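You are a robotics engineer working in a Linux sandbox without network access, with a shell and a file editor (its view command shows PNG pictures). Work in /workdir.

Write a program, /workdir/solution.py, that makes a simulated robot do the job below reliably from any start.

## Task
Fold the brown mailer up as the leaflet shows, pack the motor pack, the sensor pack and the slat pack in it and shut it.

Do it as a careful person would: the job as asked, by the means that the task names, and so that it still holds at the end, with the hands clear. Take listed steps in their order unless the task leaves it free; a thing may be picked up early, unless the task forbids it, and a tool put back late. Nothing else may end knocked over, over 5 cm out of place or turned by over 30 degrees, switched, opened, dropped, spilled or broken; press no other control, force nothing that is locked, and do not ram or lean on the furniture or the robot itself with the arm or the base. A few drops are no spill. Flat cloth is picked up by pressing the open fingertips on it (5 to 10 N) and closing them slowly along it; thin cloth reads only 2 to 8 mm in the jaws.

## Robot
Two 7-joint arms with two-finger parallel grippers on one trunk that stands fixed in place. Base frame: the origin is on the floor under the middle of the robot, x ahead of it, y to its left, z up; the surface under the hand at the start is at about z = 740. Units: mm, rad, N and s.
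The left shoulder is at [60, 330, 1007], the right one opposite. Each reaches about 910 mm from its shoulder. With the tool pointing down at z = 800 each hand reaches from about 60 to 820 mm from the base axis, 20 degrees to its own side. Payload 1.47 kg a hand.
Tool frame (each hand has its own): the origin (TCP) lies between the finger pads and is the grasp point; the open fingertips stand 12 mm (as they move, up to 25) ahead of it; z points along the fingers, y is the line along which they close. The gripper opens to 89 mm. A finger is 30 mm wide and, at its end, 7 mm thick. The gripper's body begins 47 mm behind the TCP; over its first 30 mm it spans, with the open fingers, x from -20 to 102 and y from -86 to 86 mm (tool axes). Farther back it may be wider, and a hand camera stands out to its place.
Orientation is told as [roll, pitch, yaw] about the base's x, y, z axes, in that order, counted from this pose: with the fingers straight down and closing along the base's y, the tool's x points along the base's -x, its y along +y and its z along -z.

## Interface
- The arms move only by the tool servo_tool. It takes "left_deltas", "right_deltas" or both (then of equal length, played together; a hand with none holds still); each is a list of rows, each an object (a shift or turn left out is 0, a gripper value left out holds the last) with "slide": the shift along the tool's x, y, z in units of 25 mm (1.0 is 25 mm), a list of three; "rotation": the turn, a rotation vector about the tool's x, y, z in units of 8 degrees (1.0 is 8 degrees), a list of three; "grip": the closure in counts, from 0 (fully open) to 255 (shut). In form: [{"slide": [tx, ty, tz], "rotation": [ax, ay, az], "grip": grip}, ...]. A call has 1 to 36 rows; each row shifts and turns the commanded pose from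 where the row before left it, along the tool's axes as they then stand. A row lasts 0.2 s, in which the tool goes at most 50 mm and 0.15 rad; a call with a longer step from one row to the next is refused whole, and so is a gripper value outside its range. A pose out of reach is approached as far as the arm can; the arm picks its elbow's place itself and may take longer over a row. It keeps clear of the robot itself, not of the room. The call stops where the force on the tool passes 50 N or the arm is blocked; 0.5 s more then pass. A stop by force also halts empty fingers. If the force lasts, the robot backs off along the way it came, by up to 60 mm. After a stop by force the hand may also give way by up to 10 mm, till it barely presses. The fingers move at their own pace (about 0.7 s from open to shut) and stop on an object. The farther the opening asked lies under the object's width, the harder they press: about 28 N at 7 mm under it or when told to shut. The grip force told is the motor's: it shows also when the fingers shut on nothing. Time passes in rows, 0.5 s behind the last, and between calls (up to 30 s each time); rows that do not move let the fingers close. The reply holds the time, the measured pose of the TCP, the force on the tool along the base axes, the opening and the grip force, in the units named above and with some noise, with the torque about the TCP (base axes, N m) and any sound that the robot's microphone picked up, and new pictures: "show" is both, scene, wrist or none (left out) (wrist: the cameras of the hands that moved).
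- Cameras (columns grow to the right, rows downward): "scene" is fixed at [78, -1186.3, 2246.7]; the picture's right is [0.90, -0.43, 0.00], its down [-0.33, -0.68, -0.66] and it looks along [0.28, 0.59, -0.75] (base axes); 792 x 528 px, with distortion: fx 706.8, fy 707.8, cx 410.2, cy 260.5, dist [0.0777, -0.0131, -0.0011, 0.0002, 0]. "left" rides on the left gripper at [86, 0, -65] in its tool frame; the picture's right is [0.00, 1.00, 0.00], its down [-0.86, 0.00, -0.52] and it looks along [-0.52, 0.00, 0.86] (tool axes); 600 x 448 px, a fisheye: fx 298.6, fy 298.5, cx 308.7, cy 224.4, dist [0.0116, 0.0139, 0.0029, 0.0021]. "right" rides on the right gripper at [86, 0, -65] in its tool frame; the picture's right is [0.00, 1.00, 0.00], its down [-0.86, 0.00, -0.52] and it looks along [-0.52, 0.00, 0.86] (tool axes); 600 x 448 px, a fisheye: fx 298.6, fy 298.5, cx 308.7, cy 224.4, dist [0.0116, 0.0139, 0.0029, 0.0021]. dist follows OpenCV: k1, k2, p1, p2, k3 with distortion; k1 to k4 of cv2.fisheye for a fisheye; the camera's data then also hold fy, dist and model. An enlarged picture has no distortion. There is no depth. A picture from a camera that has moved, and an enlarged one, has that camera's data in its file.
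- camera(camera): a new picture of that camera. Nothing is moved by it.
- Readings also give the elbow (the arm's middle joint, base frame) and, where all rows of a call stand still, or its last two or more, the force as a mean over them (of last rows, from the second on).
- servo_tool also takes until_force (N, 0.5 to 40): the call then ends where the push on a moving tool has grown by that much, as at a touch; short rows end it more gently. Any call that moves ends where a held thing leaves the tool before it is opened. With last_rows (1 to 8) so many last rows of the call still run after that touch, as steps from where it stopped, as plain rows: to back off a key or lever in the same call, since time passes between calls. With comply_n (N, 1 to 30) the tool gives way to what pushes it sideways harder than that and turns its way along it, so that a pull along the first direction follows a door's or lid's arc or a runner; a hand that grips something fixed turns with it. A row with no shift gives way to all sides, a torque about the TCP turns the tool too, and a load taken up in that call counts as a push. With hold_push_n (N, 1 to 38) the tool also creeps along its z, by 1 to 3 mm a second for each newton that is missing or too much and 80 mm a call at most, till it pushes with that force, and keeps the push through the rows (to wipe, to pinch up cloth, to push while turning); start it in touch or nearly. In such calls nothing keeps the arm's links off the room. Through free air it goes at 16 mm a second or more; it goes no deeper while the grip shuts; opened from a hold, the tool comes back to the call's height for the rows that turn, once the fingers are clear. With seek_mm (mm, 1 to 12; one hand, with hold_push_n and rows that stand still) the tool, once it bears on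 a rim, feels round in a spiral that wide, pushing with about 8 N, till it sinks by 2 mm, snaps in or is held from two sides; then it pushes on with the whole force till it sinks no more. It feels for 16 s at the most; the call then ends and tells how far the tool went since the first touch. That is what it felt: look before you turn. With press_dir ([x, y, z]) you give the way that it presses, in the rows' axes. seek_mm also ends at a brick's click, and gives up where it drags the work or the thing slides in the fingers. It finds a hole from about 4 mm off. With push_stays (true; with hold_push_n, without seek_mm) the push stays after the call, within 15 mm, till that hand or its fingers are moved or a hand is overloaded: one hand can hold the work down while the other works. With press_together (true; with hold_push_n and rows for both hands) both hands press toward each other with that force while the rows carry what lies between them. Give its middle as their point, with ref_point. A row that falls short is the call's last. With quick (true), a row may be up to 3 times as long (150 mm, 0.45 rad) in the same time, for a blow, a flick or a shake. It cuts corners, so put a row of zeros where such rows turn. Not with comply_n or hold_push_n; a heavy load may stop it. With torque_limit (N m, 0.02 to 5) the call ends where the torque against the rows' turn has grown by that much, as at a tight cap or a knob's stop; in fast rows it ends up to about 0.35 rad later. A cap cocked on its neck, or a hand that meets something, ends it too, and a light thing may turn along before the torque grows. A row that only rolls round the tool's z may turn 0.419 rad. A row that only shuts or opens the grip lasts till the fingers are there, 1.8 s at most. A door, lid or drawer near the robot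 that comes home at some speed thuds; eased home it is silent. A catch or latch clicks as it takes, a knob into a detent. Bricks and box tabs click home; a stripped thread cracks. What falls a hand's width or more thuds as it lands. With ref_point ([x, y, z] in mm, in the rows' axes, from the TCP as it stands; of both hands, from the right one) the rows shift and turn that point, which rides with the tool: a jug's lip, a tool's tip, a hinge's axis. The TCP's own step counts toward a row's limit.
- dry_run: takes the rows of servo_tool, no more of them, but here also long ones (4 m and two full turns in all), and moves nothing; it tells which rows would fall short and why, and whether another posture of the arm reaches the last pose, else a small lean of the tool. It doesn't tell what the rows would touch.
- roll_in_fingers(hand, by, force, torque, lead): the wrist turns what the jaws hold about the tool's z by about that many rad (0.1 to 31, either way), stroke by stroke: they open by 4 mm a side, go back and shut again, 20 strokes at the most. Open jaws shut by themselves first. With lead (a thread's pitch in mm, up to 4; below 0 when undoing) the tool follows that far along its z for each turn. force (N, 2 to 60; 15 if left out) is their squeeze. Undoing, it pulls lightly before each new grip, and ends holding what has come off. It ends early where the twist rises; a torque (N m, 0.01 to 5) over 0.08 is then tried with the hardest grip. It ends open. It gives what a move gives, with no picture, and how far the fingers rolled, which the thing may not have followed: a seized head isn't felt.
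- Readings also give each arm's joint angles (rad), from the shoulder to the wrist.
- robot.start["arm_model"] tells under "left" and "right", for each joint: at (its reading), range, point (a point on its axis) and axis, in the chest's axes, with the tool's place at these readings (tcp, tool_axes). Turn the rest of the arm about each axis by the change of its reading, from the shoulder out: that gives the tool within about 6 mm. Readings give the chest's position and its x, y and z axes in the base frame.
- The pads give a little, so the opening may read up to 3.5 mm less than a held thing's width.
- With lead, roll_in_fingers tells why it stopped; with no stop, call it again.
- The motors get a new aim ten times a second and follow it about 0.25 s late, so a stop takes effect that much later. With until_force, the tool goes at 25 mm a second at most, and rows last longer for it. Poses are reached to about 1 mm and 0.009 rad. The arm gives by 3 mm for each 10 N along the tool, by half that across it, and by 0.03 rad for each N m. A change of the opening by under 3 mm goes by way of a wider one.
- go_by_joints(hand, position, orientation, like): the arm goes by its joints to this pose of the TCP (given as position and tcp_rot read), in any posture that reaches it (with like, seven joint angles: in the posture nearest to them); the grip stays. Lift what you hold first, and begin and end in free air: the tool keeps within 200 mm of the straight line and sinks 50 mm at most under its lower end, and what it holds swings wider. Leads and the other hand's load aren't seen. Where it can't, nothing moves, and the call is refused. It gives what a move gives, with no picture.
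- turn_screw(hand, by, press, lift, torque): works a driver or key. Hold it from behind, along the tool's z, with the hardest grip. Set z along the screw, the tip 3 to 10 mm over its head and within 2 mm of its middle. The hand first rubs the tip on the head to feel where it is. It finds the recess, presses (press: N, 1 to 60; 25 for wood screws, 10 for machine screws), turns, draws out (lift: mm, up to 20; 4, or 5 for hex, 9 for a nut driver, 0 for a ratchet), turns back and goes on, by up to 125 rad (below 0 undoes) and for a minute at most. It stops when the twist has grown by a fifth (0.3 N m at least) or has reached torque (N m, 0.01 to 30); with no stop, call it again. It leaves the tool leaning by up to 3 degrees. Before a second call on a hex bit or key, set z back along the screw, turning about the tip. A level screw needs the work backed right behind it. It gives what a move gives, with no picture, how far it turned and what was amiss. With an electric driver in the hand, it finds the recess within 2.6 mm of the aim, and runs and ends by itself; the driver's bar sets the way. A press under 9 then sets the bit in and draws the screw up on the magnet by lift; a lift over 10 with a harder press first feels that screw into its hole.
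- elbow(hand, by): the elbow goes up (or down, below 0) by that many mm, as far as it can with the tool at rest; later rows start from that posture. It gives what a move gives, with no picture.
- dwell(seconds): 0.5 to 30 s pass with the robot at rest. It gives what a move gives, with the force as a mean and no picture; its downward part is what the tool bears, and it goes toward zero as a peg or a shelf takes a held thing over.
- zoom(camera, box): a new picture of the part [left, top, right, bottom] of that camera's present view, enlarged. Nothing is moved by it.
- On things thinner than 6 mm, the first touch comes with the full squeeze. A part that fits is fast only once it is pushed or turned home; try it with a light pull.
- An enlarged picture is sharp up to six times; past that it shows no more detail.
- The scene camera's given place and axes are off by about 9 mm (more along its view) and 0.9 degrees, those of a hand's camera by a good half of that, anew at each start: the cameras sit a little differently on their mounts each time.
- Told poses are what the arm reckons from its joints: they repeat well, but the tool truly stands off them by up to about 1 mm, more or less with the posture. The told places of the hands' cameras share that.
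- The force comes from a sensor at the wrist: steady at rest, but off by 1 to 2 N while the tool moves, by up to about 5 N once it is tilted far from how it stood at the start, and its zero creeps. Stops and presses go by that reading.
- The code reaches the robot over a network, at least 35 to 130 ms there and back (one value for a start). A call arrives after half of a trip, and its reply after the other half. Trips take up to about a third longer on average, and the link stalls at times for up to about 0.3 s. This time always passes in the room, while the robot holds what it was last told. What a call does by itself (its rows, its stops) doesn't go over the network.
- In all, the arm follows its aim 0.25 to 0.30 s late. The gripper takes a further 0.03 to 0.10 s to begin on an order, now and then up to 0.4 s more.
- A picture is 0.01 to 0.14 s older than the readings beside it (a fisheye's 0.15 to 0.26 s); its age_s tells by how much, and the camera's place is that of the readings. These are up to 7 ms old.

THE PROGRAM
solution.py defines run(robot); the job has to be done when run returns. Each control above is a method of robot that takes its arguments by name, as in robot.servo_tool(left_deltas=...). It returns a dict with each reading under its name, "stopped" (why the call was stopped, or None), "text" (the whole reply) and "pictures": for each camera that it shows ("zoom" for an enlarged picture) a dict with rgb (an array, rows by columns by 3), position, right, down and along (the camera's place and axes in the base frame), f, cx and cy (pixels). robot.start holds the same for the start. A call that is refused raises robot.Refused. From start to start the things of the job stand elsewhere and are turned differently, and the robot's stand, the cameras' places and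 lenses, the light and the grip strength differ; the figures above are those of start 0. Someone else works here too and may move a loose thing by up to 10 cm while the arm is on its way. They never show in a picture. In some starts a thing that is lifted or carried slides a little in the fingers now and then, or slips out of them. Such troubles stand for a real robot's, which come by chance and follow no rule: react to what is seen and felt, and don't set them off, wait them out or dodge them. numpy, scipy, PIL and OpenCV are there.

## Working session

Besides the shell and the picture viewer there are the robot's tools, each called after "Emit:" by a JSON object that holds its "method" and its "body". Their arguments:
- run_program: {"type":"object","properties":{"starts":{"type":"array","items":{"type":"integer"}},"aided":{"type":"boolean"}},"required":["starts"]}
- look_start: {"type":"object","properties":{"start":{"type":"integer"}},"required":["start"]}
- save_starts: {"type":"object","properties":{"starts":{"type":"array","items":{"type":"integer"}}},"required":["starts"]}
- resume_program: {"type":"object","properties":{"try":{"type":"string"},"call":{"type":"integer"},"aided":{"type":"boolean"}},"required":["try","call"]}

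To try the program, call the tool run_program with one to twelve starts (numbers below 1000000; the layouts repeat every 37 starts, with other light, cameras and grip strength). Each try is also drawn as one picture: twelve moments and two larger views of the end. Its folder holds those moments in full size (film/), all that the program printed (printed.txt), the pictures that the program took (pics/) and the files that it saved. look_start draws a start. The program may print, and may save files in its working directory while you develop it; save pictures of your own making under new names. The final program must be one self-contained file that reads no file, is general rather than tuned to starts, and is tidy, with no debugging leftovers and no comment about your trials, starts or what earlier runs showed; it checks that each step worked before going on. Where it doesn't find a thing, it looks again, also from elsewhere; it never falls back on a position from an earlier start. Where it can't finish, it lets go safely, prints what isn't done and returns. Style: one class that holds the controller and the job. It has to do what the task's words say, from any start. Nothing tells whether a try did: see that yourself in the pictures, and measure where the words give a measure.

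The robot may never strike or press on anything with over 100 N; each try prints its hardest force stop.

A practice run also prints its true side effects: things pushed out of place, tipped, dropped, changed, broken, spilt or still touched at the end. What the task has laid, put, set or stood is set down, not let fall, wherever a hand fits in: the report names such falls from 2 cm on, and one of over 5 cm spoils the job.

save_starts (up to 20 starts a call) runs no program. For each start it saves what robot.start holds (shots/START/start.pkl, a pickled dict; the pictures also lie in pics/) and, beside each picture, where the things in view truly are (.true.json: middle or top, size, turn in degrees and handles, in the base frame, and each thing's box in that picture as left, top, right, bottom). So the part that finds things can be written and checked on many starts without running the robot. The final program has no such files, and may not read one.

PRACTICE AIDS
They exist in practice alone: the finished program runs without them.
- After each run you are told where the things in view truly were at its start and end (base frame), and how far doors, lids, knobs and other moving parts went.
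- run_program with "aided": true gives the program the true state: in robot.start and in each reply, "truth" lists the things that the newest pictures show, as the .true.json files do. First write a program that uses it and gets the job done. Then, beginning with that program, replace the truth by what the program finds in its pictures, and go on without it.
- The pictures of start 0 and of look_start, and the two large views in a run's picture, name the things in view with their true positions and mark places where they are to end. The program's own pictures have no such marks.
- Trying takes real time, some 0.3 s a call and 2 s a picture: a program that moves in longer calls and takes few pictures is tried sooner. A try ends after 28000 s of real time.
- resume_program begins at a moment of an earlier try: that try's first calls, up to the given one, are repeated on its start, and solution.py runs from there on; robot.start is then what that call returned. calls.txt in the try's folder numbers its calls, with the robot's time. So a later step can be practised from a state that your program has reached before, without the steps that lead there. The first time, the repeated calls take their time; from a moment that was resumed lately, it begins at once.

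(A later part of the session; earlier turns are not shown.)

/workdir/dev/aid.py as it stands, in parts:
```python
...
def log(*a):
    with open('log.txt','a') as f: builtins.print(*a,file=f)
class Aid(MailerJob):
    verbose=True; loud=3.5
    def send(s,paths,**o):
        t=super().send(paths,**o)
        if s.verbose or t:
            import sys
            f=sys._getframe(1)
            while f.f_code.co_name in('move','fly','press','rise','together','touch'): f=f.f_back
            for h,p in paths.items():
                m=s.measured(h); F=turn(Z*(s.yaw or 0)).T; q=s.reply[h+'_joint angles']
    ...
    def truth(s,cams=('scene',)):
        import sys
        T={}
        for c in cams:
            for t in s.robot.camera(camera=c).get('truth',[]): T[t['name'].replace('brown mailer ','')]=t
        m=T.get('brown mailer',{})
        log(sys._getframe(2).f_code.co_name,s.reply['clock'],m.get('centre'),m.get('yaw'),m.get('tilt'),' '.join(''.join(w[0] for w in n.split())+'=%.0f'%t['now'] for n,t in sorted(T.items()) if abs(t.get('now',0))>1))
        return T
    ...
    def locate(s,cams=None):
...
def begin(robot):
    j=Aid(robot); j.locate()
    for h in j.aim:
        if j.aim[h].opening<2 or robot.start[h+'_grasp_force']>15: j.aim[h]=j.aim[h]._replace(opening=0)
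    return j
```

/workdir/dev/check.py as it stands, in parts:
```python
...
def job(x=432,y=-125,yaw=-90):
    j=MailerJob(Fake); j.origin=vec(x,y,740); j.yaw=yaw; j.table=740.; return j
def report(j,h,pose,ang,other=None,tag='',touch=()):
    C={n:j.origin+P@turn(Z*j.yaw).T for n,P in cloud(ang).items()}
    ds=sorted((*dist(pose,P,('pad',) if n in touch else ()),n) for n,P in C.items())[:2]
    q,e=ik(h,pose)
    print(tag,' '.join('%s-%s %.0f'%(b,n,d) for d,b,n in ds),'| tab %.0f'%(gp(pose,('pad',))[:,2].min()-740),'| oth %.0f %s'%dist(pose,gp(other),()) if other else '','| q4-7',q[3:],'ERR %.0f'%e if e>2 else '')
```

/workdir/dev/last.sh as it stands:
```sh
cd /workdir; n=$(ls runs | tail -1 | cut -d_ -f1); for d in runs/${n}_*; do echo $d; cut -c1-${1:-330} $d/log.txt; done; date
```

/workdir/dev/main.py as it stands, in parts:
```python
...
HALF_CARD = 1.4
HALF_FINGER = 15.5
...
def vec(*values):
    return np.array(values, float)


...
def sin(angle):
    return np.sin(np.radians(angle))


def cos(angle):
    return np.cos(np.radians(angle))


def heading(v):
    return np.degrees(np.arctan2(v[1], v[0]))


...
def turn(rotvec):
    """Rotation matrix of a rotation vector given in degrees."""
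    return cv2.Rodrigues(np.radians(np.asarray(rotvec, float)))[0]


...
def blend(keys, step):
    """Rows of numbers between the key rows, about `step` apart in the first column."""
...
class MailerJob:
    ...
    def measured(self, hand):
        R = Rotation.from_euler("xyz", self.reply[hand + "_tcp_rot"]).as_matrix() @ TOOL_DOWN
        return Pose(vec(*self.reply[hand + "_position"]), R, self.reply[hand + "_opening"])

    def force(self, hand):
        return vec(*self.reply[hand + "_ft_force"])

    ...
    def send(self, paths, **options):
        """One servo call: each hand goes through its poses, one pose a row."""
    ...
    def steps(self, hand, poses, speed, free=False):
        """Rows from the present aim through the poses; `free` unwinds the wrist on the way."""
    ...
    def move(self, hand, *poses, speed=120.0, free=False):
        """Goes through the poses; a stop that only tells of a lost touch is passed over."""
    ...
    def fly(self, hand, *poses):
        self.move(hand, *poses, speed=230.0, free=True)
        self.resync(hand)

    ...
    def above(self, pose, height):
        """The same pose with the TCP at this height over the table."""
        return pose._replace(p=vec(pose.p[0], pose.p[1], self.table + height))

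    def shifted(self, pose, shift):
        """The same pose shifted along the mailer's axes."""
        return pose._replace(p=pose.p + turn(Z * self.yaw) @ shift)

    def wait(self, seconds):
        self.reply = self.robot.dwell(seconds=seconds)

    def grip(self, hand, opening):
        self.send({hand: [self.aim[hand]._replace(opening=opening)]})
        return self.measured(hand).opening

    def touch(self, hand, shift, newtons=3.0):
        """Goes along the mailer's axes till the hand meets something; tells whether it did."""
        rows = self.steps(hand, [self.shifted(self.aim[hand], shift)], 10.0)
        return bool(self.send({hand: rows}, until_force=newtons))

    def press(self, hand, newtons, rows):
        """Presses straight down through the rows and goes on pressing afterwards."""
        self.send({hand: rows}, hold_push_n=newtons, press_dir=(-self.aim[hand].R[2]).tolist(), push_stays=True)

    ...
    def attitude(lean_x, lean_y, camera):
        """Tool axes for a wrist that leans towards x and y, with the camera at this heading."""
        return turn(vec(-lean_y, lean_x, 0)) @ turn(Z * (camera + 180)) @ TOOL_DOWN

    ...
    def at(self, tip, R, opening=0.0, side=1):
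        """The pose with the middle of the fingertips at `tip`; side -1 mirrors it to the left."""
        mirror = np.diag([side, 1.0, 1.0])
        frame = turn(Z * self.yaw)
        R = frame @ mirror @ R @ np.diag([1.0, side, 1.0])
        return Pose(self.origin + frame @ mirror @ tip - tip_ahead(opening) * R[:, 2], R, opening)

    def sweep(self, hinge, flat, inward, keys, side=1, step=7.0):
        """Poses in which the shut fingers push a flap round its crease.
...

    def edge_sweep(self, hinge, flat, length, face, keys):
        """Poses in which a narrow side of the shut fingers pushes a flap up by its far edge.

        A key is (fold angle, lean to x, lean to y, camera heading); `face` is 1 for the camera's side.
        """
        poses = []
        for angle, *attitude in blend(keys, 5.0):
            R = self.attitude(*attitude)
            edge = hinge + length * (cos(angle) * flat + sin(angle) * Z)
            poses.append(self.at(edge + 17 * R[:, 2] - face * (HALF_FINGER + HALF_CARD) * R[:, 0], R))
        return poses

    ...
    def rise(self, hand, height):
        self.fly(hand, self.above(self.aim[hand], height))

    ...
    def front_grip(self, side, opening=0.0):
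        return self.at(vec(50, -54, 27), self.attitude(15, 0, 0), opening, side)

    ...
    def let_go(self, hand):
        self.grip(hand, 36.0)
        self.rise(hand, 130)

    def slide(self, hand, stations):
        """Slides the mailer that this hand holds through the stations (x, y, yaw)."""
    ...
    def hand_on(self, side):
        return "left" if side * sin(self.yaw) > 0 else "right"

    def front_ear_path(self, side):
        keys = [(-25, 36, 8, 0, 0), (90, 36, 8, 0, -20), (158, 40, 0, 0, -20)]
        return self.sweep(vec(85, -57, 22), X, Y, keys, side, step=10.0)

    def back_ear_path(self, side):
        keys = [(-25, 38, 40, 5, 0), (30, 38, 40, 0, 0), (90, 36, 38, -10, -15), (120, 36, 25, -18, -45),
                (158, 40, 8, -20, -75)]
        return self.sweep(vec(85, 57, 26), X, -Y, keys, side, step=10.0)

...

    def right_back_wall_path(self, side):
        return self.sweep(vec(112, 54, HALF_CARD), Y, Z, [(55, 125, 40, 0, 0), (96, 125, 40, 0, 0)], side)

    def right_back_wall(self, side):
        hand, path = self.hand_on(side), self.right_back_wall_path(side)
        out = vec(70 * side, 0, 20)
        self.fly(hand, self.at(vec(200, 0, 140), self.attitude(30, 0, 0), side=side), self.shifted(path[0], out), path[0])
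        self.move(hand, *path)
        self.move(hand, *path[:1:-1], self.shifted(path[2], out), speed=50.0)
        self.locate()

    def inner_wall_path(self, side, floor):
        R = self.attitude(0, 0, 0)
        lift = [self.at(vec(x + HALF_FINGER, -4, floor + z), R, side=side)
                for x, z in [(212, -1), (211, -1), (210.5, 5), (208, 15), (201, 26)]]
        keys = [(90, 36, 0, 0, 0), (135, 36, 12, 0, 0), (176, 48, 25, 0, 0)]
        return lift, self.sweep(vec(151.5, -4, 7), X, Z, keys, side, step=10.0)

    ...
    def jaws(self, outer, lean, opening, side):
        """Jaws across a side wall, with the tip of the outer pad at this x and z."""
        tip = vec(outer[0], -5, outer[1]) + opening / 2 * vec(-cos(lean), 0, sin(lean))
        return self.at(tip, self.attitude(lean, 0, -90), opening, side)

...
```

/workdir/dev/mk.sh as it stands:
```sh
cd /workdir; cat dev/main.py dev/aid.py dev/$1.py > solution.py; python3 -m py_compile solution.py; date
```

View /workdir/pics/a.png

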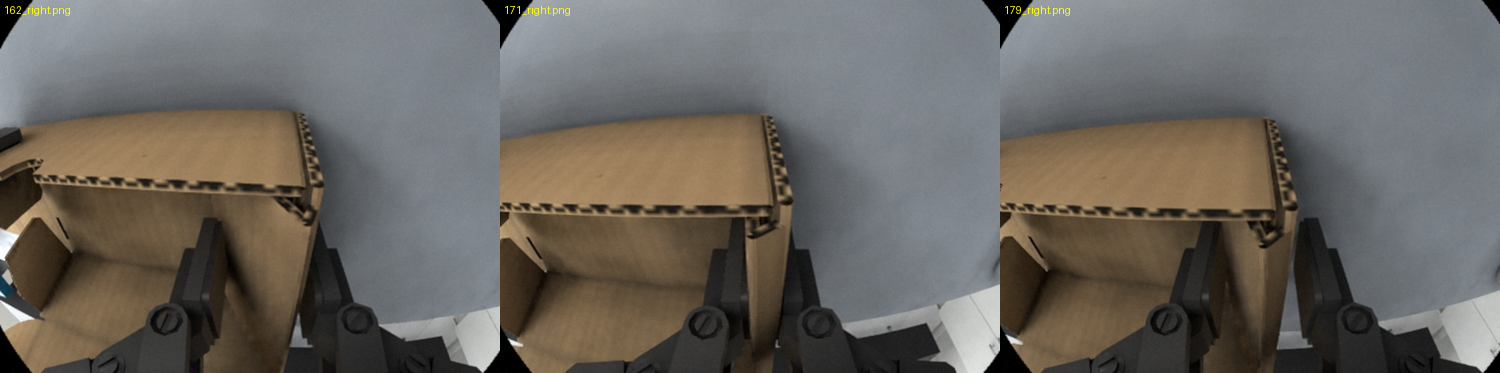

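```bash
cd /workdir
cat > dev/t1.py <<'E'
def run(robot):
    j=begin(robot); j.cams=("right",); j.loud=99
    j.move("right", j.jaws((100,27),0,30.,-1))
    j.move("right", j.jaws((87.5,27),0,5.,-1)); j.grip("right",5.); j.locate()
    for k in range(6):
        j.move("right", j.shifted(j.aim["right"], -4*Z), speed=10.); j.locate(); log(j.force("right"), j.reply['right_opening'],j.reply['right_grasp_force'],j.reply['right_position'][2])
    j.grip("right",40.); j.locate(); j.rise("right",130); j.locate()
E
sh dev/mk.sh t1
```

```text
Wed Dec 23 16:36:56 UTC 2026
```

Emit:
{"method": "resume_program", "body": {"try": "028_start28", "call": 145, "aided": true}}

```text
start 28: the program ran to its end; ended at 352 s after 21 calls; force stops 0; side effects: mailer front is still touched; picture: runs/029_start28/film.png
truly, at the start (base frame, mm): brown mailer middle [608.0, -97.0, 741.0], turned 76.0 degrees; motor pack middle [452.0, 167.0, 753.0], turned -77.0 degrees; brown mailer inside top [604.0, -96.0, 743.0], turned 76.0 degrees; sensor pack middle [462.0, 261.0, 750.0], turned -6.0 degrees; slat pack middle [434.0, 355.0, 750.0], turned -115.0 degrees; brown mailer lid middle [445.0, -57.0, 741.0], turned to -0.0 degrees (shut 90.0, open 0.0); brown mailer back wall middle [526.0, -77.0, 741.0], turned to -0.0 degrees (shut 90.0, open 0.0); brown mailer left lid wing middle [421.0, -153.0, 741.0], turned to 0.0 degrees (shut 90.0, open 0.0); brown mailer tuck flap middle [368.0, -38.0, 741.0], turned to -0.0 degrees (shut 90.0, open 0.0); brown mailer left back ear middle [501.0, -183.0, 741.0], turned to 0.0 degrees (shut 90.0, open 0.0); brown mailer right lid wing middle [469.0, 40.0, 741.0], turned to 0.0 degrees (shut 90.0, open 0.0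); brown mailer right back ear middle [553.0, 28.0, 741.0], turned to 0.0 degrees (shut 90.0, open 0.0); brown mailer left outer wall middle [579.0, -213.0, 741.0], turned to -0.0 degrees (shut 90.0, open 0.0); brown mailer left wall top middle [571.0, -245.0, 741.0], turned to 0.0 degrees (shut 90.0, open 0.0); brown mailer right outer wall middle [636.0, 19.0, 741.0], turned to -0.0 degrees (shut 90.0, open 0.0); brown mailer left inner wall middle [563.0, -278.0, 741.0], turned to 0.0 degrees (shut 90.0, open 0.0)
truly, at the end (base frame, mm): brown mailer middle [480.0, -62.0, 745.0], turned 90.0 degrees; motor pack middle [457.0, 191.0, 753.0], turned -87.0 degrees; brown mailer inside top [476.0, -62.0, 746.0], turned 90.0 degrees; brown mailer right front ear middle [510.0, 23.0, 771.0], turned to 92.2 degrees (shut 90.0, open 0.0); brown mailer left inner wall middle [480.0, -157.0, 810.0], turned to 85.3 degrees (shut 90.0, open 0.0); brown mailer front wall middle [534.0, -60.0, 775.0], turned to 90.3 degrees (shut 90.0, open 0.0); brown mailer left wall top middle [480.0, -186.0, 801.0], turned to 29.7 degrees (shut 90.0, open 0.0); brown mailer left lid wing middle [408.0, -157.0, 860.0], turned to 1.4 degrees (shut 90.0, open 0.0); brown mailer left front ear middle [510.0, -145.0, 777.0], turned to 90.0 degrees (shut 90.0, open 0.0); brown mailer left back ear middle [445.0, -147.0, 780.0], turned to 84.9 degrees (shut 90.0, open 0.0); brown mailer left outer wall middle [480.0, -168.0, 773.0], turned to 52.0 degrees (shut 90.0, open 0.0); brown mailer right back ear middle [444.0, 26.0, 774.0], turned to 86.0 degrees (shut 90.0, open 0.0); brown mailer right outer wall middle [479.0, 57.0, 741.0], turned to 2.1 degrees (shut 90.0, open 0.0); brown mailer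 lid middle [407.0, -58.0, 857.0], turned to -0.0 degrees (shut 90.0, open 0.0); brown mailer right wall top middle [479.0, 91.0, 742.0], turned to 0.7 degrees (shut 90.0, open 0.0); brown mailer back wall middle [421.0, -61.0, 775.0], turned to 80.7 degrees (shut 90.0, open 0.0)
truly, parts that move: brown mailer lid turns from 90 (shut) to 0 (open) degrees: -0 at the start, -0 to 2 on the way, -0 at the end; brown mailer back wall turns from 90 (shut) to 0 (open) degrees: -0 at the start, -0 to 92.5 on the way, 80.7 at the end; brown mailer left lid wing turns from 90 (shut) to 0 (open) degrees: 0 at the start, 0 to 3.4 on the way, 1.4 at the end; brown mailer tuck flap turns from 90 (shut) to 0 (open) degrees: -0 at the start, -0 to 1 on the way, 1 at the end; brown mailer left back ear turns from 90 (shut) to 0 (open) degrees: 0 at the start, 0 to 90 on the way, 84.9 at the end; brown mailer right lid wing turns from 90 (shut) to 0 (open) degrees: 0 at the start, 0 to 0.4 on the way, 0.4 at the end; brown mailer right back ear turns from 90 (shut) to 0 (open) degrees: 0 at the start, 0 to 86.1 on the way, 86 at the end; brown mailer left outer wall turns from 90 (shut) to 0 (open) degrees: -0 at the start, -0 to 90.5 on the way, 52 at the end
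```

```bash
cd /workdir && sh dev/last.sh 230
```

```text
runs/029_start28
begin 338.8 [479.0, -61.0, 742.0] 90.0 0 bw=80 fw=90 lbe=90 lfe=90 liw=120 llw=1 low=90 lwt=44 rbe=86 rfe=92
run 342.3 [479.0, -61.0, 742.0] 90.0 0 bw=80 fw=90 lbe=90 lfe=90 liw=121 llw=1 low=90 lwt=58 rbe=86 rfe=92
run 343.4 [479.0, -60.0, 742.0] 90.0 0 bw=80 fw=90 lbe=90 lfe=90 liw=120 llw=1 low=90 lwt=59 rbe=86 rfe=92
[0.1 0.8 3.4] 9.2 14.0 779.0
run 344.4 [479.0, -60.0, 741.0] 90.0 0 bw=80 fw=90 lbe=90 lfe=90 liw=120 llw=1 low=90 lwt=59 rbe=86 rfe=92
[-4.1 -1.2 12.5] 9.2 14.1 779.0
run 345.5 [479.0, -60.0, 741.0] 90.0 0 bw=81 fw=90 lbe=90 lfe=90 liw=120 llw=1 low=90 lwt=60 rbe=86 rfe=92
[-7.7 -3.1 20.9] 9.2 14.8 778.9
run 346.6 [479.0, -60.0, 741.0] 90.0 0 bw=81 fw=90 lbe=90 lfe=90 liw=119 llw=1 low=90 lwt=60 rbe=86 rfe=92
[-7.4 -2.6 22.9] 9.2 15.1 776.2
run 347.6 [479.0, -60.0, 741.0] 90.0 0 bw=81 fw=90 lbe=90 lfe=90 liw=119 llw=1 low=90 lwt=61 rbe=86 rfe=92
[-6.2 -2.5 23.4] 9.2 15.3 772.8
run 348.7 [479.0, -60.0, 741.0] 90.0 0 bw=81 fw=90 lbe=90 lfe=90 liw=119 llw=1 low=90 lwt=61 rbe=86 rfe=92
[-6.6 -3.8 25.8] 9.5 14.5 770.3
run 351.1 [479.0, -61.0, 742.0] 90.0 0 bw=81 fw=90 lbe=90 lfe=90 liw=117 llw=1 low=90 lwt=46 rbe=86 rfe=92
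run 352.3 [480.0, -62.0, 745.0] 90.0 2 bw=81 fw=90 lbe=85 lfe=90 liw=85 llw=1 low=52 lwt=30 rbe=86 rfe=92 row=2
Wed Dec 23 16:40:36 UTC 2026
```

```bash
cd /workdir
grep -E "265\.[12]" runs/027_start28/calls.txt; python3 - <<'E'
s=open('dev/main.py').read()
a=s.index('    def inner_wall_path'); 
s=s[:a]+'''    def rolled(self, pose, pivot, angle):
        """The pose turned about a line along the mailer's y through its point (pivot, 0, 0)."""
        frame = turn(Z * self.yaw)
        centre, R = self.origin + frame @ (pivot * X), turn(frame @ Y * angle)
        return pose._replace(p=centre + R @ (pose.p - centre), R=R @ pose.R)

    def side_wall_path(self, side):
        up = self.edge_sweep(vec(88.3, -4, HALF_CARD), X, 127, 1, [(14, 25, 0, 180), (45, 38, 0, 180)], side)
        up += self.sweep(vec(88.3, -4, HALF_CARD), X, Z, [(52, 108, 38, 0, 180), (90, 83, 38, 0, 180)], side)
        keys = [(0, 22, 38, 0, 180), (50, 26, 38, 0, 180), (108, 36, 25, 0, 180)]
        return up, self.sweep(vec(88.3, -4, 62.4), Z, -X, keys, side, step=12.0)

    def raise_side_wall(self, side):
        hand, holder = self.hand_on(side), self.hand_on(-side)
        level = self.aim[holder]
        up, over = self.side_wall_path(side)
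        self.move(holder, self.rolled(level, -215 * side, -5 * side), speed=30.0)
        start = self.shifted(up[0], 22 * side * X)
        self.fly(hand, self.above(start, 150), start)
        self.locate()
        self.move(hand, up[0], speed=50.0)
        self.move(holder, level, speed=30.0)
        self.locate()
        self.move(hand, *up, speed=80.0)
        self.locate()
        self.move(hand, *over, speed=30.0)
        self.wait(8)
        self.locate()
        self.move(hand, *over[::-1], *up[:7:-1], self.shifted(up[8], vec(30 * side, 0, 10)))
        self.rise(hand, 190)
        self.locate()

    def jaws(self, outer, lean, opening, side):
        """Jaws across a side wall, with the tip of the outer pad at this x and z."""
        tip = vec(outer[0], -5, outer[1]) + opening / 2 * vec(-cos(lean), 0, sin(lean))
        return self.at(tip, self.attitude(lean, 0, -90), opening, side)

    def roll_path(self, side):
        up = [self.jaws(outer, 45, 76.0, side) for outer in [(190, 95), (140, 42), (126, 36), (110, 47), (90, 53)]]
        over = []
        for fold, height in [(60, 53), (85, 47), (105, 40), (125, 33), (140, 27), (152, 23), (162, 20), (171, 18),
                             (178, 18)]:
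            inner = (vec(88.3, 62.4) + 6.7 * vec(-sin(min(fold, 90)), cos(min(fold, 90)))
                     + 45 * vec(-sin(fold), cos(fold)) + HALF_CARD * vec(cos(fold), sin(fold)))
            span = (inner - (90, height)) * (-1, 1)
            over.append(self.jaws((90, height), heading(span), np.linalg.norm(span), side))
        return up, over

    def roll_side(self, side):
        hand = self.hand_on(side)
        up, over = self.roll_path(side)
        self.fly(hand, self.above(up[0], 190), up[0])
        self.move(hand, *up, speed=60.0)
        self.locate()
        for pose in over:
            self.send({hand: [row._replace(opening=pose.opening) for row in self.steps(hand, [pose], 60.0)]})
            self.locate()
        self.grip(hand, 0.0)
        self.locate()
'''
s=s.replace("def edge_sweep(self, hinge, flat, length, face, keys):","def edge_sweep(self, hinge, flat, length, face, keys, side=1):").replace("(HALF_FINGER + HALF_CARD) * R[:, 0], R))","(HALF_FINGER + HALF_CARD) * R[:, 0], R, side=side))")
open('dev/main.py','w').write(s)
s=open('dev/aid.py').read()
s=s.replace("""' '.join(''.join(w[0] for w in n.split())+'=%.0f'%t['now'] for n,t in sorted(T.items()) if abs(t.get('now',0))>1))""","""' '.join(''.join(w[0] for w in n.split())+'=%.0f'%t['now'] for n,t in sorted(T.items()) if abs(t.get('now',0)-s.seen.get(n,0))>1.5))
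        s.seen.update({n:t['now'] for n,t in T.items() if abs(t.get('now',0)-s.seen.get(n,0))>1.5})""").replace("verbose=True;","verbose=True; seen={};")
open('dev/aid.py','w').write(s)
E
cat > dev/c1.py <<'E'
from check import *
j=job(470,-70,90); j.floor=0
for side in (1,-1):
    h=j.hand_on(side); o=j.front_grip(-side); n='r' if side>0 else 'l'
    A=dict(fw=90,bw=82,rfe=90,rbe=90,lfe=90,lbe=90); T=(n+'ow',n+'wt',n+'iw')
    up,ov=j.side_wall_path(side)
    for p,a,b in((up[0],14,0),(up[7],45,0),(up[8],52,0),(up[-1],90,0),(ov[5],50,50),(ov[-1],90,108)): report(j,h,p,{**A,n+'ow':90 if b else a,n+'wt':b},o,'%d/%d'%(a,b),T)
    report(j,h,j.shifted(up[8], vec(30 * side, 0, 10)),{**A,n+'ow':45,n+'wt':50},o,'out')
    up,ov=j.roll_path(side)
    if side>0:
      for p,a in zip(up,(50,50,50,66,90)): report(j,h,p,{**A,n+'ow':a,n+'wt':60},o,'up%d'%a)
    report(j,h,ov[0],{**A,n+'ow':90,n+'wt':60},o,'ov w%.0f'%ov[0].opening,T)
E
(cd dev && python3 c1.py)
cat > dev/t1.py <<'E'
def run(robot):
    j=begin(robot); j.cams=("right",)
    j.raise_side_wall(-1); j.right_back_wall(-1); j.roll_side(-1)
    j.grip("right",40.); j.locate()
E
sed -i 's/self.fly(hand, self.at(vec(200, 0, 140), self.attitude(30, 0, 0), side=side), self.shifted(path\[0\], out), path\[0\])/self.fly(hand, self.at(vec(240, 0, 170), self.attitude(20, 0, 0), side=side), self.shifted(path[0], out), path[0])/; s/out = vec(70 \* side, 0, 20)/out = vec(70 * side, 0, 40)/' dev/main.py
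sh dev/mk.sh t1
```

```text
93 265.1 s servo_tool
94 265.1 s camera
14/0 knuckle-riw 24 cam-rlw 66 | tab 42 | oth 176 cam | q4-7 [ 2.4  0.9  0.5 -2.1] 
45/0 knuckle-riw 23 body-rlw 75 | tab 92 | oth 178 cam | q4-7 [ 2.4  1.1  0.7 -2.2] 
52/0 knuckle-riw 21 body-rlw 63 | tab 101 | oth 168 cam | q4-7 [ 2.3  1.1  0.7 -2.2] 
90/0 link-rlw 19 knuckle-riw 28 | tab 109 | oth 107 cam | q4-7 [ 2.3  1.1  0.7 -2. ] 
50/50 link-rlw 17 pad-rfe 20 | tab 105 | oth 77 cam | q4-7 [ 2.2  1.1  0.6 -2. ] 
90/108 link-rlw 15 link-l 15 | tab 95 | oth 25 cam | q4-7 [ 2.2  0.7  0.5 -1.6] 
out pad-riw 59 pad-rwt 71 | tab 111 | oth 200 cam | q4-7 [ 2.4  1.   0.8 -2.2] 
up50 pad-riw 49 pad-rlw 64 | tab 104 | oth 154 pad | q4-7 [ 2.3  1.1  0.9 -0.6] 
up50 pad-riw 1 pad-rwt 14 | tab 51 | oth 112 pad | q4-7 [ 2.3  1.3  0.7 -0.7] 
up50 pad-row 7 pad-riw 7 | tab 45 | oth 101 pad | q4-7 [ 2.3  1.3  0.7 -0.7] 
up66 pad-row 2 pad-riw 4 | tab 56 | oth 82 pad | q4-7 [ 2.3  1.3  0.7 -0.7] 
up90 pad-row 2 pad-rfe 5 | tab 62 | oth 63 pad | q4-7 [ 2.2  1.3  0.7 -0.6] 
ov w59 pad-rfe 5 pad-rbe 5 | tab 68 | oth 71 link | q4-7 [ 2.2  1.2  0.6 -0.5] 
14/0 knuckle-liw 24 cam-llw 66 | tab 42 | oth 176 cam | q4-7 [ 2.4  0.7  0.7 -2.3] 
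45/0 knuckle-liw 23 body-llw 75 | tab 92 | oth 178 cam | q4-7 [ 2.4  0.9  0.9 -2.3] 
52/0 knuckle-liw 21 body-llw 63 | tab 101 | oth 168 cam | q4-7 [ 2.4  0.9  0.9 -2.3] 
90/0 link-llw 19 knuckle-liw 28 | tab 109 | oth 107 cam | q4-7 [ 2.4  0.9  0.9 -2.2] 
50/50 link-llw 17 pad-lfe 20 | tab 105 | oth 77 cam | q4-7 [ 2.4  1.   0.8 -2.2] 
90/108 link-llw 15 link-l 15 | tab 95 | oth 25 cam | q4-7 [ 2.4  0.8  0.6 -1.9] 
out pad-liw 59 pad-lwt 71 | tab 111 | oth 200 cam | q4-7 [ 2.3  0.8  1.  -2.3] 
ov w59 pad-lfe 5 pad-lbe 5 | tab 68 | oth 71 link | q4-7 [ 2.4  1.   0.8 -0.7] 
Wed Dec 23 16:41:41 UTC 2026
```

```bash
cd /workdir && sed -i 's/self.jaws(outer, 45, 76.0, side) for outer in \[(190, 95), (140, 42), (126, 36)/self.jaws(outer, 45, 86.0, side) for outer in [(190, 90), (140, 38), (126, 35)/' dev/main.py && sh dev/mk.sh t1
```

```text
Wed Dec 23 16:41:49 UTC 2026
```

Emit:
{"method": "resume_program", "body": {"try": "027_start28", "call": 94, "aided": true}}

```text
start 28: the program ran to its end; ended at 333 s after 44 calls; force stops 0; side effects: mailer front is still touched; mailer left inner is still touched; picture: runs/030_start28/film.png
truly, at the start (base frame, mm): brown mailer middle [608.0, -97.0, 741.0], turned 76.0 degrees; motor pack middle [452.0, 167.0, 753.0], turned -77.0 degrees; brown mailer inside top [604.0, -96.0, 743.0], turned 76.0 degrees; sensor pack middle [462.0, 261.0, 750.0], turned -6.0 degrees; slat pack middle [434.0, 355.0, 750.0], turned -115.0 degrees; brown mailer lid middle [445.0, -57.0, 741.0], turned to -0.0 degrees (shut 90.0, open 0.0); brown mailer back wall middle [526.0, -77.0, 741.0], turned to -0.0 degrees (shut 90.0, open 0.0); brown mailer left lid wing middle [421.0, -153.0, 741.0], turned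 to 0.0 degrees (shut 90.0, open 0.0); brown mailer tuck flap middle [368.0, -38.0, 741.0], turned to -0.0 degrees (shut 90.0, open 0.0); brown mailer left back ear middle [501.0, -183.0, 741.0], turned to 0.0 degrees (shut 90.0, open 0.0); brown mailer right lid wing middle [469.0, 40.0, 741.0], turned to 0.0 degrees (shut 90.0, open 0.0); brown mailer right back ear middle [553.0, 28.0, 741.0], turned to 0.0 degrees (shut 90.0, open 0.0); brown mailer left outer wall middle [579.0, -213.0, 741.0], turned to -0.0 degrees (shut 90.0, open 0.0); brown mailer left wall top middle [571.0, -245.0, 741.0], turned to 0.0 degrees (shut 90.0, open 0.0); brown mailer right outer wall middle [636.0, 19.0, 741.0], turned to -0.0 degrees (shut 90.0, open 0.0); brown mailer left inner wall middle [563.0, -278.0, 741.0], turned to 0.0 degrees (shut 90.0, open 0.0)
truly, at the end (base frame, mm): brown mailer middle [479.0, -61.0, 742.0], turned 90.0 degrees; brown mailer inside top [475.0, -61.0, 743.0], turned 90.0 degrees; brown mailer left inner wall middle [480.0, -134.0, 778.0], turned to 99.4 degrees (shut 90.0, open 0.0); brown mailer left outer wall middle [480.0, -150.0, 772.0], turned to 88.8 degrees (shut 90.0, open 0.0); brown mailer left wall top middle [480.0, -148.0, 805.0], turned to 60.5 degrees (shut 90.0, open 0.0); brown mailer left front ear middle [510.0, -146.0, 771.0], turned to 89.6 degrees (shut 90.0, open 0.0); brown mailer right front ear middle [509.0, 23.0, 771.0], turned to 92.3 degrees (shut 90.0, open 0.0); brown mailer left back ear middle [445.0, -147.0, 774.0], turned to 89.2 degrees (shut 90.0, open 0.0); brown mailer front wall middle [533.0, -61.0, 772.0], turned to 89.9 degrees (shut 90.0, open 0.0); brown mailer right back ear middle [444.0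, 25.0, 774.0], turned to 86.0 degrees (shut 90.0, open 0.0); brown mailer right outer wall middle [478.0, 58.0, 742.0], turned to 0.5 degrees (shut 90.0, open 0.0); brown mailer back wall middle [421.0, -62.0, 772.0], turned to 81.2 degrees (shut 90.0, open 0.0); brown mailer left lid wing middle [409.0, -161.0, 854.0], turned to 0.5 degrees (shut 90.0, open 0.0); brown mailer right wall top middle [478.0, 92.0, 742.0], turned to 0.4 degrees (shut 90.0, open 0.0); brown mailer lid middle [408.0, -62.0, 854.0], turned to 0.6 degrees (shut 90.0, open 0.0); brown mailer right lid wing middle [408.0, 38.0, 854.0], turned to 0.4 degrees (shut 90.0, open 0.0)
truly, parts that move: brown mailer lid turns from 90 (shut) to 0 (open) degrees: -0 at the start, -0 to 1.3 on the way, 0.6 at the end; brown mailer back wall turns from 90 (shut) to 0 (open) degrees: -0 at the start, -0 to 91.2 on the way, 81.2 at the end; brown mailer left lid wing turns from 90 (shut) to 0 (open) degrees: 0 at the start, 0 to 0.5 on the way, 0.5 at the end; brown mailer tuck flap turns from 90 (shut) to 0 (open) degrees: -0 at the start, -0 to -0 on the way, -0 at the end; brown mailer left back ear turns from 90 (shut) to 0 (open) degrees: 0 at the start, -1 to 151 on the way, 89.2 at the end; brown mailer right lid wing turns from 90 (shut) to 0 (open) degrees: 0 at the start, 0 to 0.5 on the way, 0.4 at the end; brown mailer right back ear turns from 90 (shut) to 0 (open) degrees: 0 at the start, 0 to 86.1 on the way, 86 at the end; brown mailer left outer wall turns from 90 (shut) to 0 (open) degrees: -0 at the start, -0 to 91.1 on the way, 88.8 at the end
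```

```bash
cd /workdir && sh dev/last.sh 230
```

```text
runs/030_start28
begin 265.1 [479.0, -61.0, 742.0] 90.0 0 bw=72 fw=90 lbe=88 lfe=92 rbe=86 rfe=92
raise_side_wall 272.1 [480.0, -59.0, 755.0] 90.0 8 fw=84 row=4
raise_side_wall 274.7 [480.0, -60.0, 742.0] 90.0 0 fw=90 liw=4 low=8 lwt=4 row=1
raise_side_wall 278.4 [480.0, -60.0, 742.0] 90.0 0 low=86
  raise_side_wall r 282.6 e [ 0 -4  8] F [-4  1 11] q [ 0.7  0.6 -1.8] elb1287 
raise_side_wall 291.2 [481.0, -58.0, 741.0] 90.0 0 lbe=100 lfe=110 liw=41 low=91 lwt=63
raise_side_wall 297.0 [480.0, -61.0, 742.0] 90.0 0 lfe=92 liw=21 lwt=35
right_back_wall 310.8 [480.0, -61.0, 742.0] 90.0 0 bw=81
roll_side 317.8 [480.0, -60.0, 742.0] 90.0 0 lbe=89 low=87
roll_side 318.9 [479.0, -61.0, 742.0] 90.0 0 liw=23 lwt=41
roll_side 320.9 [479.0, -61.0, 742.0] 90.0 0 bw=79 liw=32 lwt=58
roll_side 322.0 [479.0, -60.0, 742.0] 90.0 0 lbe=92 liw=41 low=90 lwt=67
roll_side 323.4 [480.0, -61.0, 742.0] 91.0 0 liw=52 lwt=74
roll_side 324.9 [480.0, -61.0, 742.0] 90.0 0 lbe=89 liw=69 low=88 lwt=73
roll_side 326.3 [480.0, -61.0, 741.0] 90.0 0 liw=81
roll_side 327.7 [480.0, -61.0, 742.0] 90.0 0 liw=93 lwt=70
  roll_side r 329.0 e [0 1 1] F [0 0 1] q [0.2 0.6 0.3] elb1272 ['stopped in row 1 (right hand): the held thing left the tool; the commanded pose is now the measured one']
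roll_side 329.0 [479.0, -61.0, 742.0] 90.0 0 lfe=89 liw=102
roll_side 330.4 [480.0, -61.0, 742.0] 91.0 0 bw=81 liw=110 low=90
roll_side 332.1 [480.0, -60.0, 742.0] 91.0 0 liw=114 lwt=66
run 333.3 [479.0, -61.0, 742.0] 90.0 0 liw=99 lwt=60
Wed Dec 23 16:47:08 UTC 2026
```

```bash
cd /workdir && python3 - <<'E'
s=open('dev/main.py').read()
a=s.index('    def right_back_wall_path'); b=s.index('    def rolled')
s=s[:a]+'''    def ears_grip(self, side, height, opening):
        return self.at(vec(85, 2, height), self.attitude(0, -8, -90), opening, side)

    def take_ears(self, side):
        """Pinches both ears of one side and pulls them down, which sets front and back wall upright."""
        hand = self.hand_on(side)
        start = self.ears_grip(side, 34, 44.0)
        self.fly(hand, self.shifted(start, vec(0, -10, 70)), start)
        self.grip(hand, 0.0)
        self.locate()
        self.move(hand, self.ears_grip(side, 34, 0.0))
        self.press(hand, 26.0, [self.aim[hand]] * 12)
        self.locate()

'''+s[b:]
s=s.replace("(108, 36, 25, 0, 180)","(108, 36, 36, 0, 180)").replace("-215 * side, -5 * side","-215 * side, -6 * side")
open('dev/main.py','w').write(s)
E
cat > dev/c1.py <<'E'
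from check import *
j=job(470,-70,90); j.floor=0
side=-1; h='right'; o=j.ears_grip(1,18,0); n='l'
A=dict(fw=90,bw=91,rfe=90,rbe=90)
report(j,'left',o,A,None,'hold',('rfe','rbe'))
P=j.back_ear_path(side); ang=[k[0] for k in blend([(-25,),(30,),(90,),(120,),(158,)],10)]
for p,a in list(zip(P,ang))[1::3]: report(j,h,p,dict(A,lbe=max(a,0)),o,'be%d'%a,('lbe',))
report(j,h,j.front_ear_path(side)[-1],dict(A,lbe=90,lfe=158),o,'fe',('lfe',))
A.update(lfe=90,lbe=90); T=(n+'ow',n+'wt',n+'iw')
report(j,h,j.side_wall_path(side)[1][-1],dict(A,low=90,lwt=108),o,'B',T)
up,ov=j.roll_path(side)
for p,a in zip([up[-1]]+ov[1:4],(60,85,105,125)): report(j,h,p,dict(A,low=90,lwt=a),o,'r',T)
E
(cd dev && python3 c1.py)
cat > dev/t1.py <<'E'
def run(robot):
    j=begin(robot); j.cams=("left",)
    j.let_go("left"); j.take_ears(1); log(j.force("left"), j.measured("left").p)
    j.move("left", j.shifted(j.aim["left"],2*Z)); j.locate(); log(j.force("left"), j.measured("left").p)
    j.touch("left", 1*Z); j.locate(); log(j.force("left"), j.measured("left").p)
E
sh dev/mk.sh t1
```

```text
hold knuckle-rfe 5 box-l 7 | tab 58  | q4-7 [1.9 0.1 0.8 0.5] 
be-15 knuckle-lbe 20 body-llw 24 | tab 19 | oth 158 pad | q4-7 [2.7 1.3 0.7 0.5] 
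be11 pad-low 15 box-llw 20 | tab 20 | oth 156 pad | q4-7 [2.6 1.2 0.8 0.6] 
be40 pad-low 15 box-llw 17 | tab 21 | oth 147 pad | q4-7 [2.5 1.1 0.8 0.7] 
be70 box-llw 12 pad-low 15 | tab 22 | oth 134 pad | q4-7 [2.4 1.  0.9 0.7] 
be100 link-lfe 13 body-llw 13 | tab 30 | oth 115 pad | q4-7 [2.3 0.8 0.9 0.6] 
be129 body-llw 12 body-fw 16 | tab 51 | oth 74 link | q4-7 [2.2 0.5 0.9 0.5] 
be158 box-l 4 box-llw 6 | tab 59 | oth 31 link | q4-7 [2.1 0.3 1.  0.4] 
fe knuckle-fw 2 knuckle-lfe 6 | tab 64 | oth 24 box | q4-7 [2.2 0.  0.6 1.7] 
B link-llw -2 link-l 0 | tab 90 | oth 43 cam | q4-7 [ 2.4  1.   0.7 -2.2] 
r box-llw 4 pad-lfe 5 | tab 64 | oth 56 pad | q4-7 [ 2.4  1.1  0.9 -0.8] 
r box-llw 0 pad-lbe 5 | tab 77 | oth 45 link | q4-7 [ 2.4  0.7  0.6 -0.2] 
r box-l -2 box-llw -2 | tab 75 | oth 35 link | q4-7 [2.4 0.4 0.6 0. ] 
r box-tf -2 box-l -2 | tab 72 | oth 29 link | q4-7 [2.3 0.2 0.6 0.3] 
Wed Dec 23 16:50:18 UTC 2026
```

```bash
cd /workdir && python3 - <<'E'
s=open('dev/main.py').read()
s=s.replace('''        self.move(hand, self.ears_grip(side, 34, 0.0))
        self.press(hand, 26.0, [self.aim[hand]] * 12)
''','''        self.touch(hand, -36 * Z, 26.0)
''')
s=s.replace("return self.at(tip, self.attitude(lean, 0, -90), opening, side)","return self.at(tip, turn(Y * lean) @ self.attitude(0, -6, -90), opening, side)")
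s=s.replace("tip = vec(outer[0], -5, outer[1])","tip = vec(outer[0], -2, outer[1])")
s=s.replace("(90, 83, 38, 0, 180)","(90, 83, 38, -8, 180)").replace("[(0, 22, 38, 0, 180), (50, 26, 38, 0, 180), (108, 36, 36, 0, 180)]","[(0, 22, 38, -8, 180), (50, 26, 38, -8, 180), (108, 36, 36, -8, 180)]")
open('dev/main.py','w').write(s)
E
cat > dev/t1.py <<'E'
def run(robot):
    j=begin(robot); j.cams=("left",)
    j.let_go("left"); j.take_ears(1); log(j.force("left"), j.measured("left").p); j.cams=("right",)
    j.raise_side_wall(-1); j.roll_side(-1)
    j.grip("right",40.); j.locate()
E
sh dev/mk.sh t1
```

```text
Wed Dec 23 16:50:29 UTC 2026
```

Emit:
{"method": "resume_program", "body": {"try": "027_start28", "call": 94, "aided": true}}

```text
start 28: the program ran to its end; ended at 325 s after 47 calls; force stops 0; side effects: mailer right front ear is still touched; mailer right back ear is still touched; mailer left side is still touched; mailer left roll is still touched; mailer left inner is still touched; picture: runs/031_start28/film.png
truly, at the start (base frame, mm): brown mailer middle [608.0, -97.0, 741.0], turned 76.0 degrees; motor pack middle [452.0, 167.0, 753.0], turned -77.0 degrees; brown mailer inside top [604.0, -96.0, 743.0], turned 76.0 degrees; sensor pack middle [462.0, 261.0, 750.0], turned -6.0 degrees; slat pack middle [434.0, 355.0, 750.0], turned -115.0 degrees; brown mailer lid middle [445.0, -57.0, 741.0], turned to -0.0 degrees (shut 90.0, open 0.0); brown mailer back wall middle [526.0, -77.0, 741.0], turned to -0.0 degrees (shut 90.0, open 0.0); brown mailer left lid wing middle [421.0, -153.0, 741.0], turned to 0.0 degrees (shut 90.0, open 0.0); brown mailer tuck flap middle [368.0, -38.0, 741.0], turned to -0.0 degrees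 (shut 90.0, open 0.0); brown mailer left back ear middle [501.0, -183.0, 741.0], turned to 0.0 degrees (shut 90.0, open 0.0); brown mailer right lid wing middle [469.0, 40.0, 741.0], turned to 0.0 degrees (shut 90.0, open 0.0); brown mailer right back ear middle [553.0, 28.0, 741.0], turned to 0.0 degrees (shut 90.0, open 0.0); brown mailer left outer wall middle [579.0, -213.0, 741.0], turned to -0.0 degrees (shut 90.0, open 0.0); brown mailer left wall top middle [571.0, -245.0, 741.0], turned to 0.0 degrees (shut 90.0, open 0.0); brown mailer right outer wall middle [636.0, 19.0, 741.0], turned to -0.0 degrees (shut 90.0, open 0.0); brown mailer left inner wall middle [563.0, -278.0, 741.0], turned to 0.0 degrees (shut 90.0, open 0.0)
truly, at the end (base frame, mm): brown mailer middle [480.0, -74.0, 741.0], turned 90.0 degrees; motor pack middle [454.0, 181.0, 753.0], turned -85.0 degrees; brown mailer inside top [476.0, -74.0, 743.0], turned 90.0 degrees; sensor pack middle [462.0, 261.0, 750.0], turned -6.0 degrees; slat pack middle [434.0, 355.0, 750.0], turned -115.0 degrees; brown mailer left inner wall middle [481.0, -135.0, 798.0], turned to 111.0 degrees (shut 90.0, open 0.0); brown mailer left wall top middle [481.0, -163.0, 806.0], turned to 1.8 degrees (shut 90.0, open 0.0); brown mailer left outer wall middle [481.0, -163.0, 772.0], turned to 89.0 degrees (shut 90.0, open 0.0); brown mailer right front ear middle [515.0, 14.0, 774.0], turned to 83.9 degrees (shut 90.0, open 0.0); brown mailer left front ear middle [515.0, -158.0, 774.0], turned to 92.3 degrees (shut 90.0, open 0.0); brown mailer right back ear middle [441.0, 13.0, 776.0], turned to 83.8 degrees (shut 90.0, open 0.0); brown mailer left back ear middle [441.0, -153.0, 776.0], turned to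 104.2 degrees (shut 90.0, open 0.0); brown mailer right outer wall middle [480.0, 45.0, 742.0], turned to 0.8 degrees (shut 90.0, open 0.0); brown mailer right wall top middle [480.0, 79.0, 742.0], turned to 0.4 degrees (shut 90.0, open 0.0); brown mailer front wall middle [539.0, -74.0, 771.0], turned to 81.8 degrees (shut 90.0, open 0.0); brown mailer back wall middle [418.0, -74.0, 771.0], turned to 73.5 degrees (shut 90.0, open 0.0)
truly, parts that move: brown mailer lid turns from 90 (shut) to 0 (open) degrees: -0 at the start, -0 to 0.1 on the way, 0.1 at the end; brown mailer back wall turns from 90 (shut) to 0 (open) degrees: -0 at the start, -0 to 73.5 on the way, 73.5 at the end; brown mailer left lid wing turns from 90 (shut) to 0 (open) degrees: 0 at the start, 0 to 0.2 on the way, 0.2 at the end; brown mailer tuck flap turns from 90 (shut) to 0 (open) degrees: -0 at the start, -0 to -0 on the way, -0 at the end; brown mailer left back ear turns from 90 (shut) to 0 (open) degrees: 0 at the start, 0 to 120.1 on the way, 104.2 at the end; brown mailer right lid wing turns from 90 (shut) to 0 (open) degrees: 0 at the start, 0 to 0.4 on the way, 0.4 at the end; brown mailer right back ear turns from 90 (shut) to 0 (open) degrees: 0 at the start, 0 to 97.9 on the way, 83.8 at the end; brown mailer left outer wall turns from 90 (shut) to 0 (open) degrees: -0 at the start, -0 to 96.9 on the way, 89 at the end
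```

```bash
cd /workdir && sh dev/last.sh 230
```

```text
runs/031_start28
begin 265.1 [479.0, -61.0, 742.0] 90.0 0 bw=72 fw=90 lbe=88 lfe=92 rbe=86 rfe=92
take_ears 272.2 [479.0, -61.0, 742.0] 90.0 0 fw=81 rbe=90 rfe=89
take_ears 274.8 [478.0, -64.0, 742.0] 89.0 0 rbe=94 rfe=94
[ 0.4 -0.2  1.2] [481.5  17.5 797.3]
raise_side_wall 281.6 [477.0, -64.0, 764.0] 88.0 6 
raise_side_wall 284.3 [478.0, -66.0, 743.0] 88.0 1 liw=4 low=8 lwt=4
raise_side_wall 288.0 [478.0, -65.0, 742.0] 89.0 0 low=87
  raise_side_wall r 292.3 e [-3 -4  9] F [-9  6 19] q [ 0.9  0.9 -2. ] elb1278 
raise_side_wall 300.8 [480.0, -59.0, 741.0] 89.0 0 lbe=120 lfe=156 liw=16 low=97 lwt=66 rbe=98 rfe=98
raise_side_wall 306.7 [477.0, -64.0, 742.0] 88.0 0 liw=6 lwt=37 rbe=94 rfe=93
roll_side 313.5 [478.0, -65.0, 743.0] 88.0 1 lbe=89 lfe=92 low=88
  roll_side r 314.6 e [-2 -1  2] F [-4  0  3] q [ 1.   0.9 -0.6] elb1282 
roll_side 314.6 [478.0, -62.0, 741.0] 89.0 0 liw=15 low=77 lwt=49
  roll_side r 316.0 e [-1 -2  6] F [-4  6 12] q [ 0.6  0.7 -0.2] elb1283 
roll_side 316.0 [479.0, -62.0, 741.0] 89.0 0 liw=20 lwt=62 rbe=96 rfe=95
  roll_side r 317.6 e [-2 -2  6] F [-6  4 11] q [0.4 0.7 0.1] elb1279 
roll_side 317.6 [479.0, -62.0, 741.0] 89.0 0 liw=79 lwt=23
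  roll_side r 318.5 e [ 1 -2  7] F [-2  4 13] q [0.3 0.7 0.2] elb1275 
roll_side 318.5 [479.0, -61.0, 741.0] 89.0 0 liw=108 low=80 lwt=4
  roll_side r 319.4 e [ 6 -2 13] F [ 4  8 22] q [0.2 0.8 0.3] elb1274 
roll_side 319.4 [479.0, -62.0, 741.0] 89.0 0 lbe=95 low=82
  roll_side r 320.2 e [10 -3 16] F [ 6  8 27] q [0.2 0.8 0.3] elb1273 
roll_side 320.2 [480.0, -63.0, 741.0] 89.0 0 lbe=99 low=84
  roll_side r 321.1 e [11 -4 18] F [ 9  5 27] q [0.2 0.8 0.3] elb1272 
roll_side 321.1 [480.0, -66.0, 741.0] 90.0 0 rbe=92 rfe=92
  roll_side r 322.0 e [11 -6 18] F [ 9  4 27] q [0.2 0.7 0.3] elb1272 
roll_side 322.0 [481.0, -71.0, 741.0] 90.0 0 lbe=102 liw=110 low=86 lwt=2 rbe=87 rfe=87
  roll_side r 322.8 e [12 -6 17] F [ 9  3 26] q [0.1 0.8 0.3] elb1271 
roll_side 322.8 [481.0, -74.0, 741.0] 90.0 0 bw=74 lbe=106 low=89 rbe=84 rfe=84
  grip r 323.7 e [12 -6 17] F [11  2 24] q [0.1 0.8 0.3] elb1270 
roll_side 323.7 [481.0, -74.0, 741.0] 90.0 0 
  grip r 324.6 e [11 -6 16] F [10  1 23] q [0.1 0.8 0.3] elb1270 
run 324.6 [480.0, -74.0, 741.0] 90.0 0 lbe=104
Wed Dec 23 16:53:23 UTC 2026
```

```bash
cd /workdir && grep -E "223\.[01]" runs/026_start28/calls.txt; python3 - <<'E'
s=open('dev/main.py').read()
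a=s.index('    def ears_grip'); b=s.index('    def rolled')
s=s[:a]+'''    def nudge_back_wall(self, side):
        hand = self.hand_on(side)
        path = self.sweep(vec(112, 54, HALF_CARD), Y, Z, [(55, 125, 40, 0, 0), (96, 125, 40, 0, 0)], side)
        out = vec(70 * side, 0, 20)
        self.fly(hand, self.at(vec(200, 0, 140), self.attitude(30, 0, 0), side=side), self.shifted(path[0], out), path[0])
        self.move(hand, *path)
        self.move(hand, *path[:1:-1], self.shifted(path[2], out), speed=50.0)
        self.locate()

    def ears_grip(self, side, y, z, opening):
        return self.at(vec(85, y, z), self.attitude(0, -8, -90), opening, side)

    def take_ears(self, side):
        """Pinches both ears of one side and pulls them down, which sets front and back wall upright."""
        hand = self.hand_on(side)
        self.fly(hand, self.at(vec(200, 0, 140), self.attitude(20, 0, -30), side=side),
                 self.ears_grip(side, -5, 100, 44.0), self.ears_grip(side, 5, 32, 44.0))
        self.grip(hand, 0.35)
        self.locate()
        self.move(hand, self.ears_grip(side, 1, 9, 0.35), speed=15.0)
        self.locate()
        self.move(hand, self.ears_grip(side, 2, 15, 0.35), speed=15.0)
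        self.locate()

'''+s[b:]
open('dev/main.py','w').write(s)
E
cat > dev/t1.py <<'E'
def run(robot):
    j=begin(robot); j.cams=("left",)
    j.fly("left", j.at(vec(240, 0, 140), j.attitude(30, 0, 0)))
    j.slide("right",[(480,-60,j.yaw)]); j.locate()
    j.nudge_back_wall(1); j.take_ears(1); log(j.force("left"), j.measured("left").p, j.reply["left_grasp_force"])
    j.grip("left",0); j.locate(); log(j.reply["left_grasp_force"])
E
sh dev/mk.sh t1
```

```text
72 223.1 s servo_tool
73 223.1 s camera
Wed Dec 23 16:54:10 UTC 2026
```

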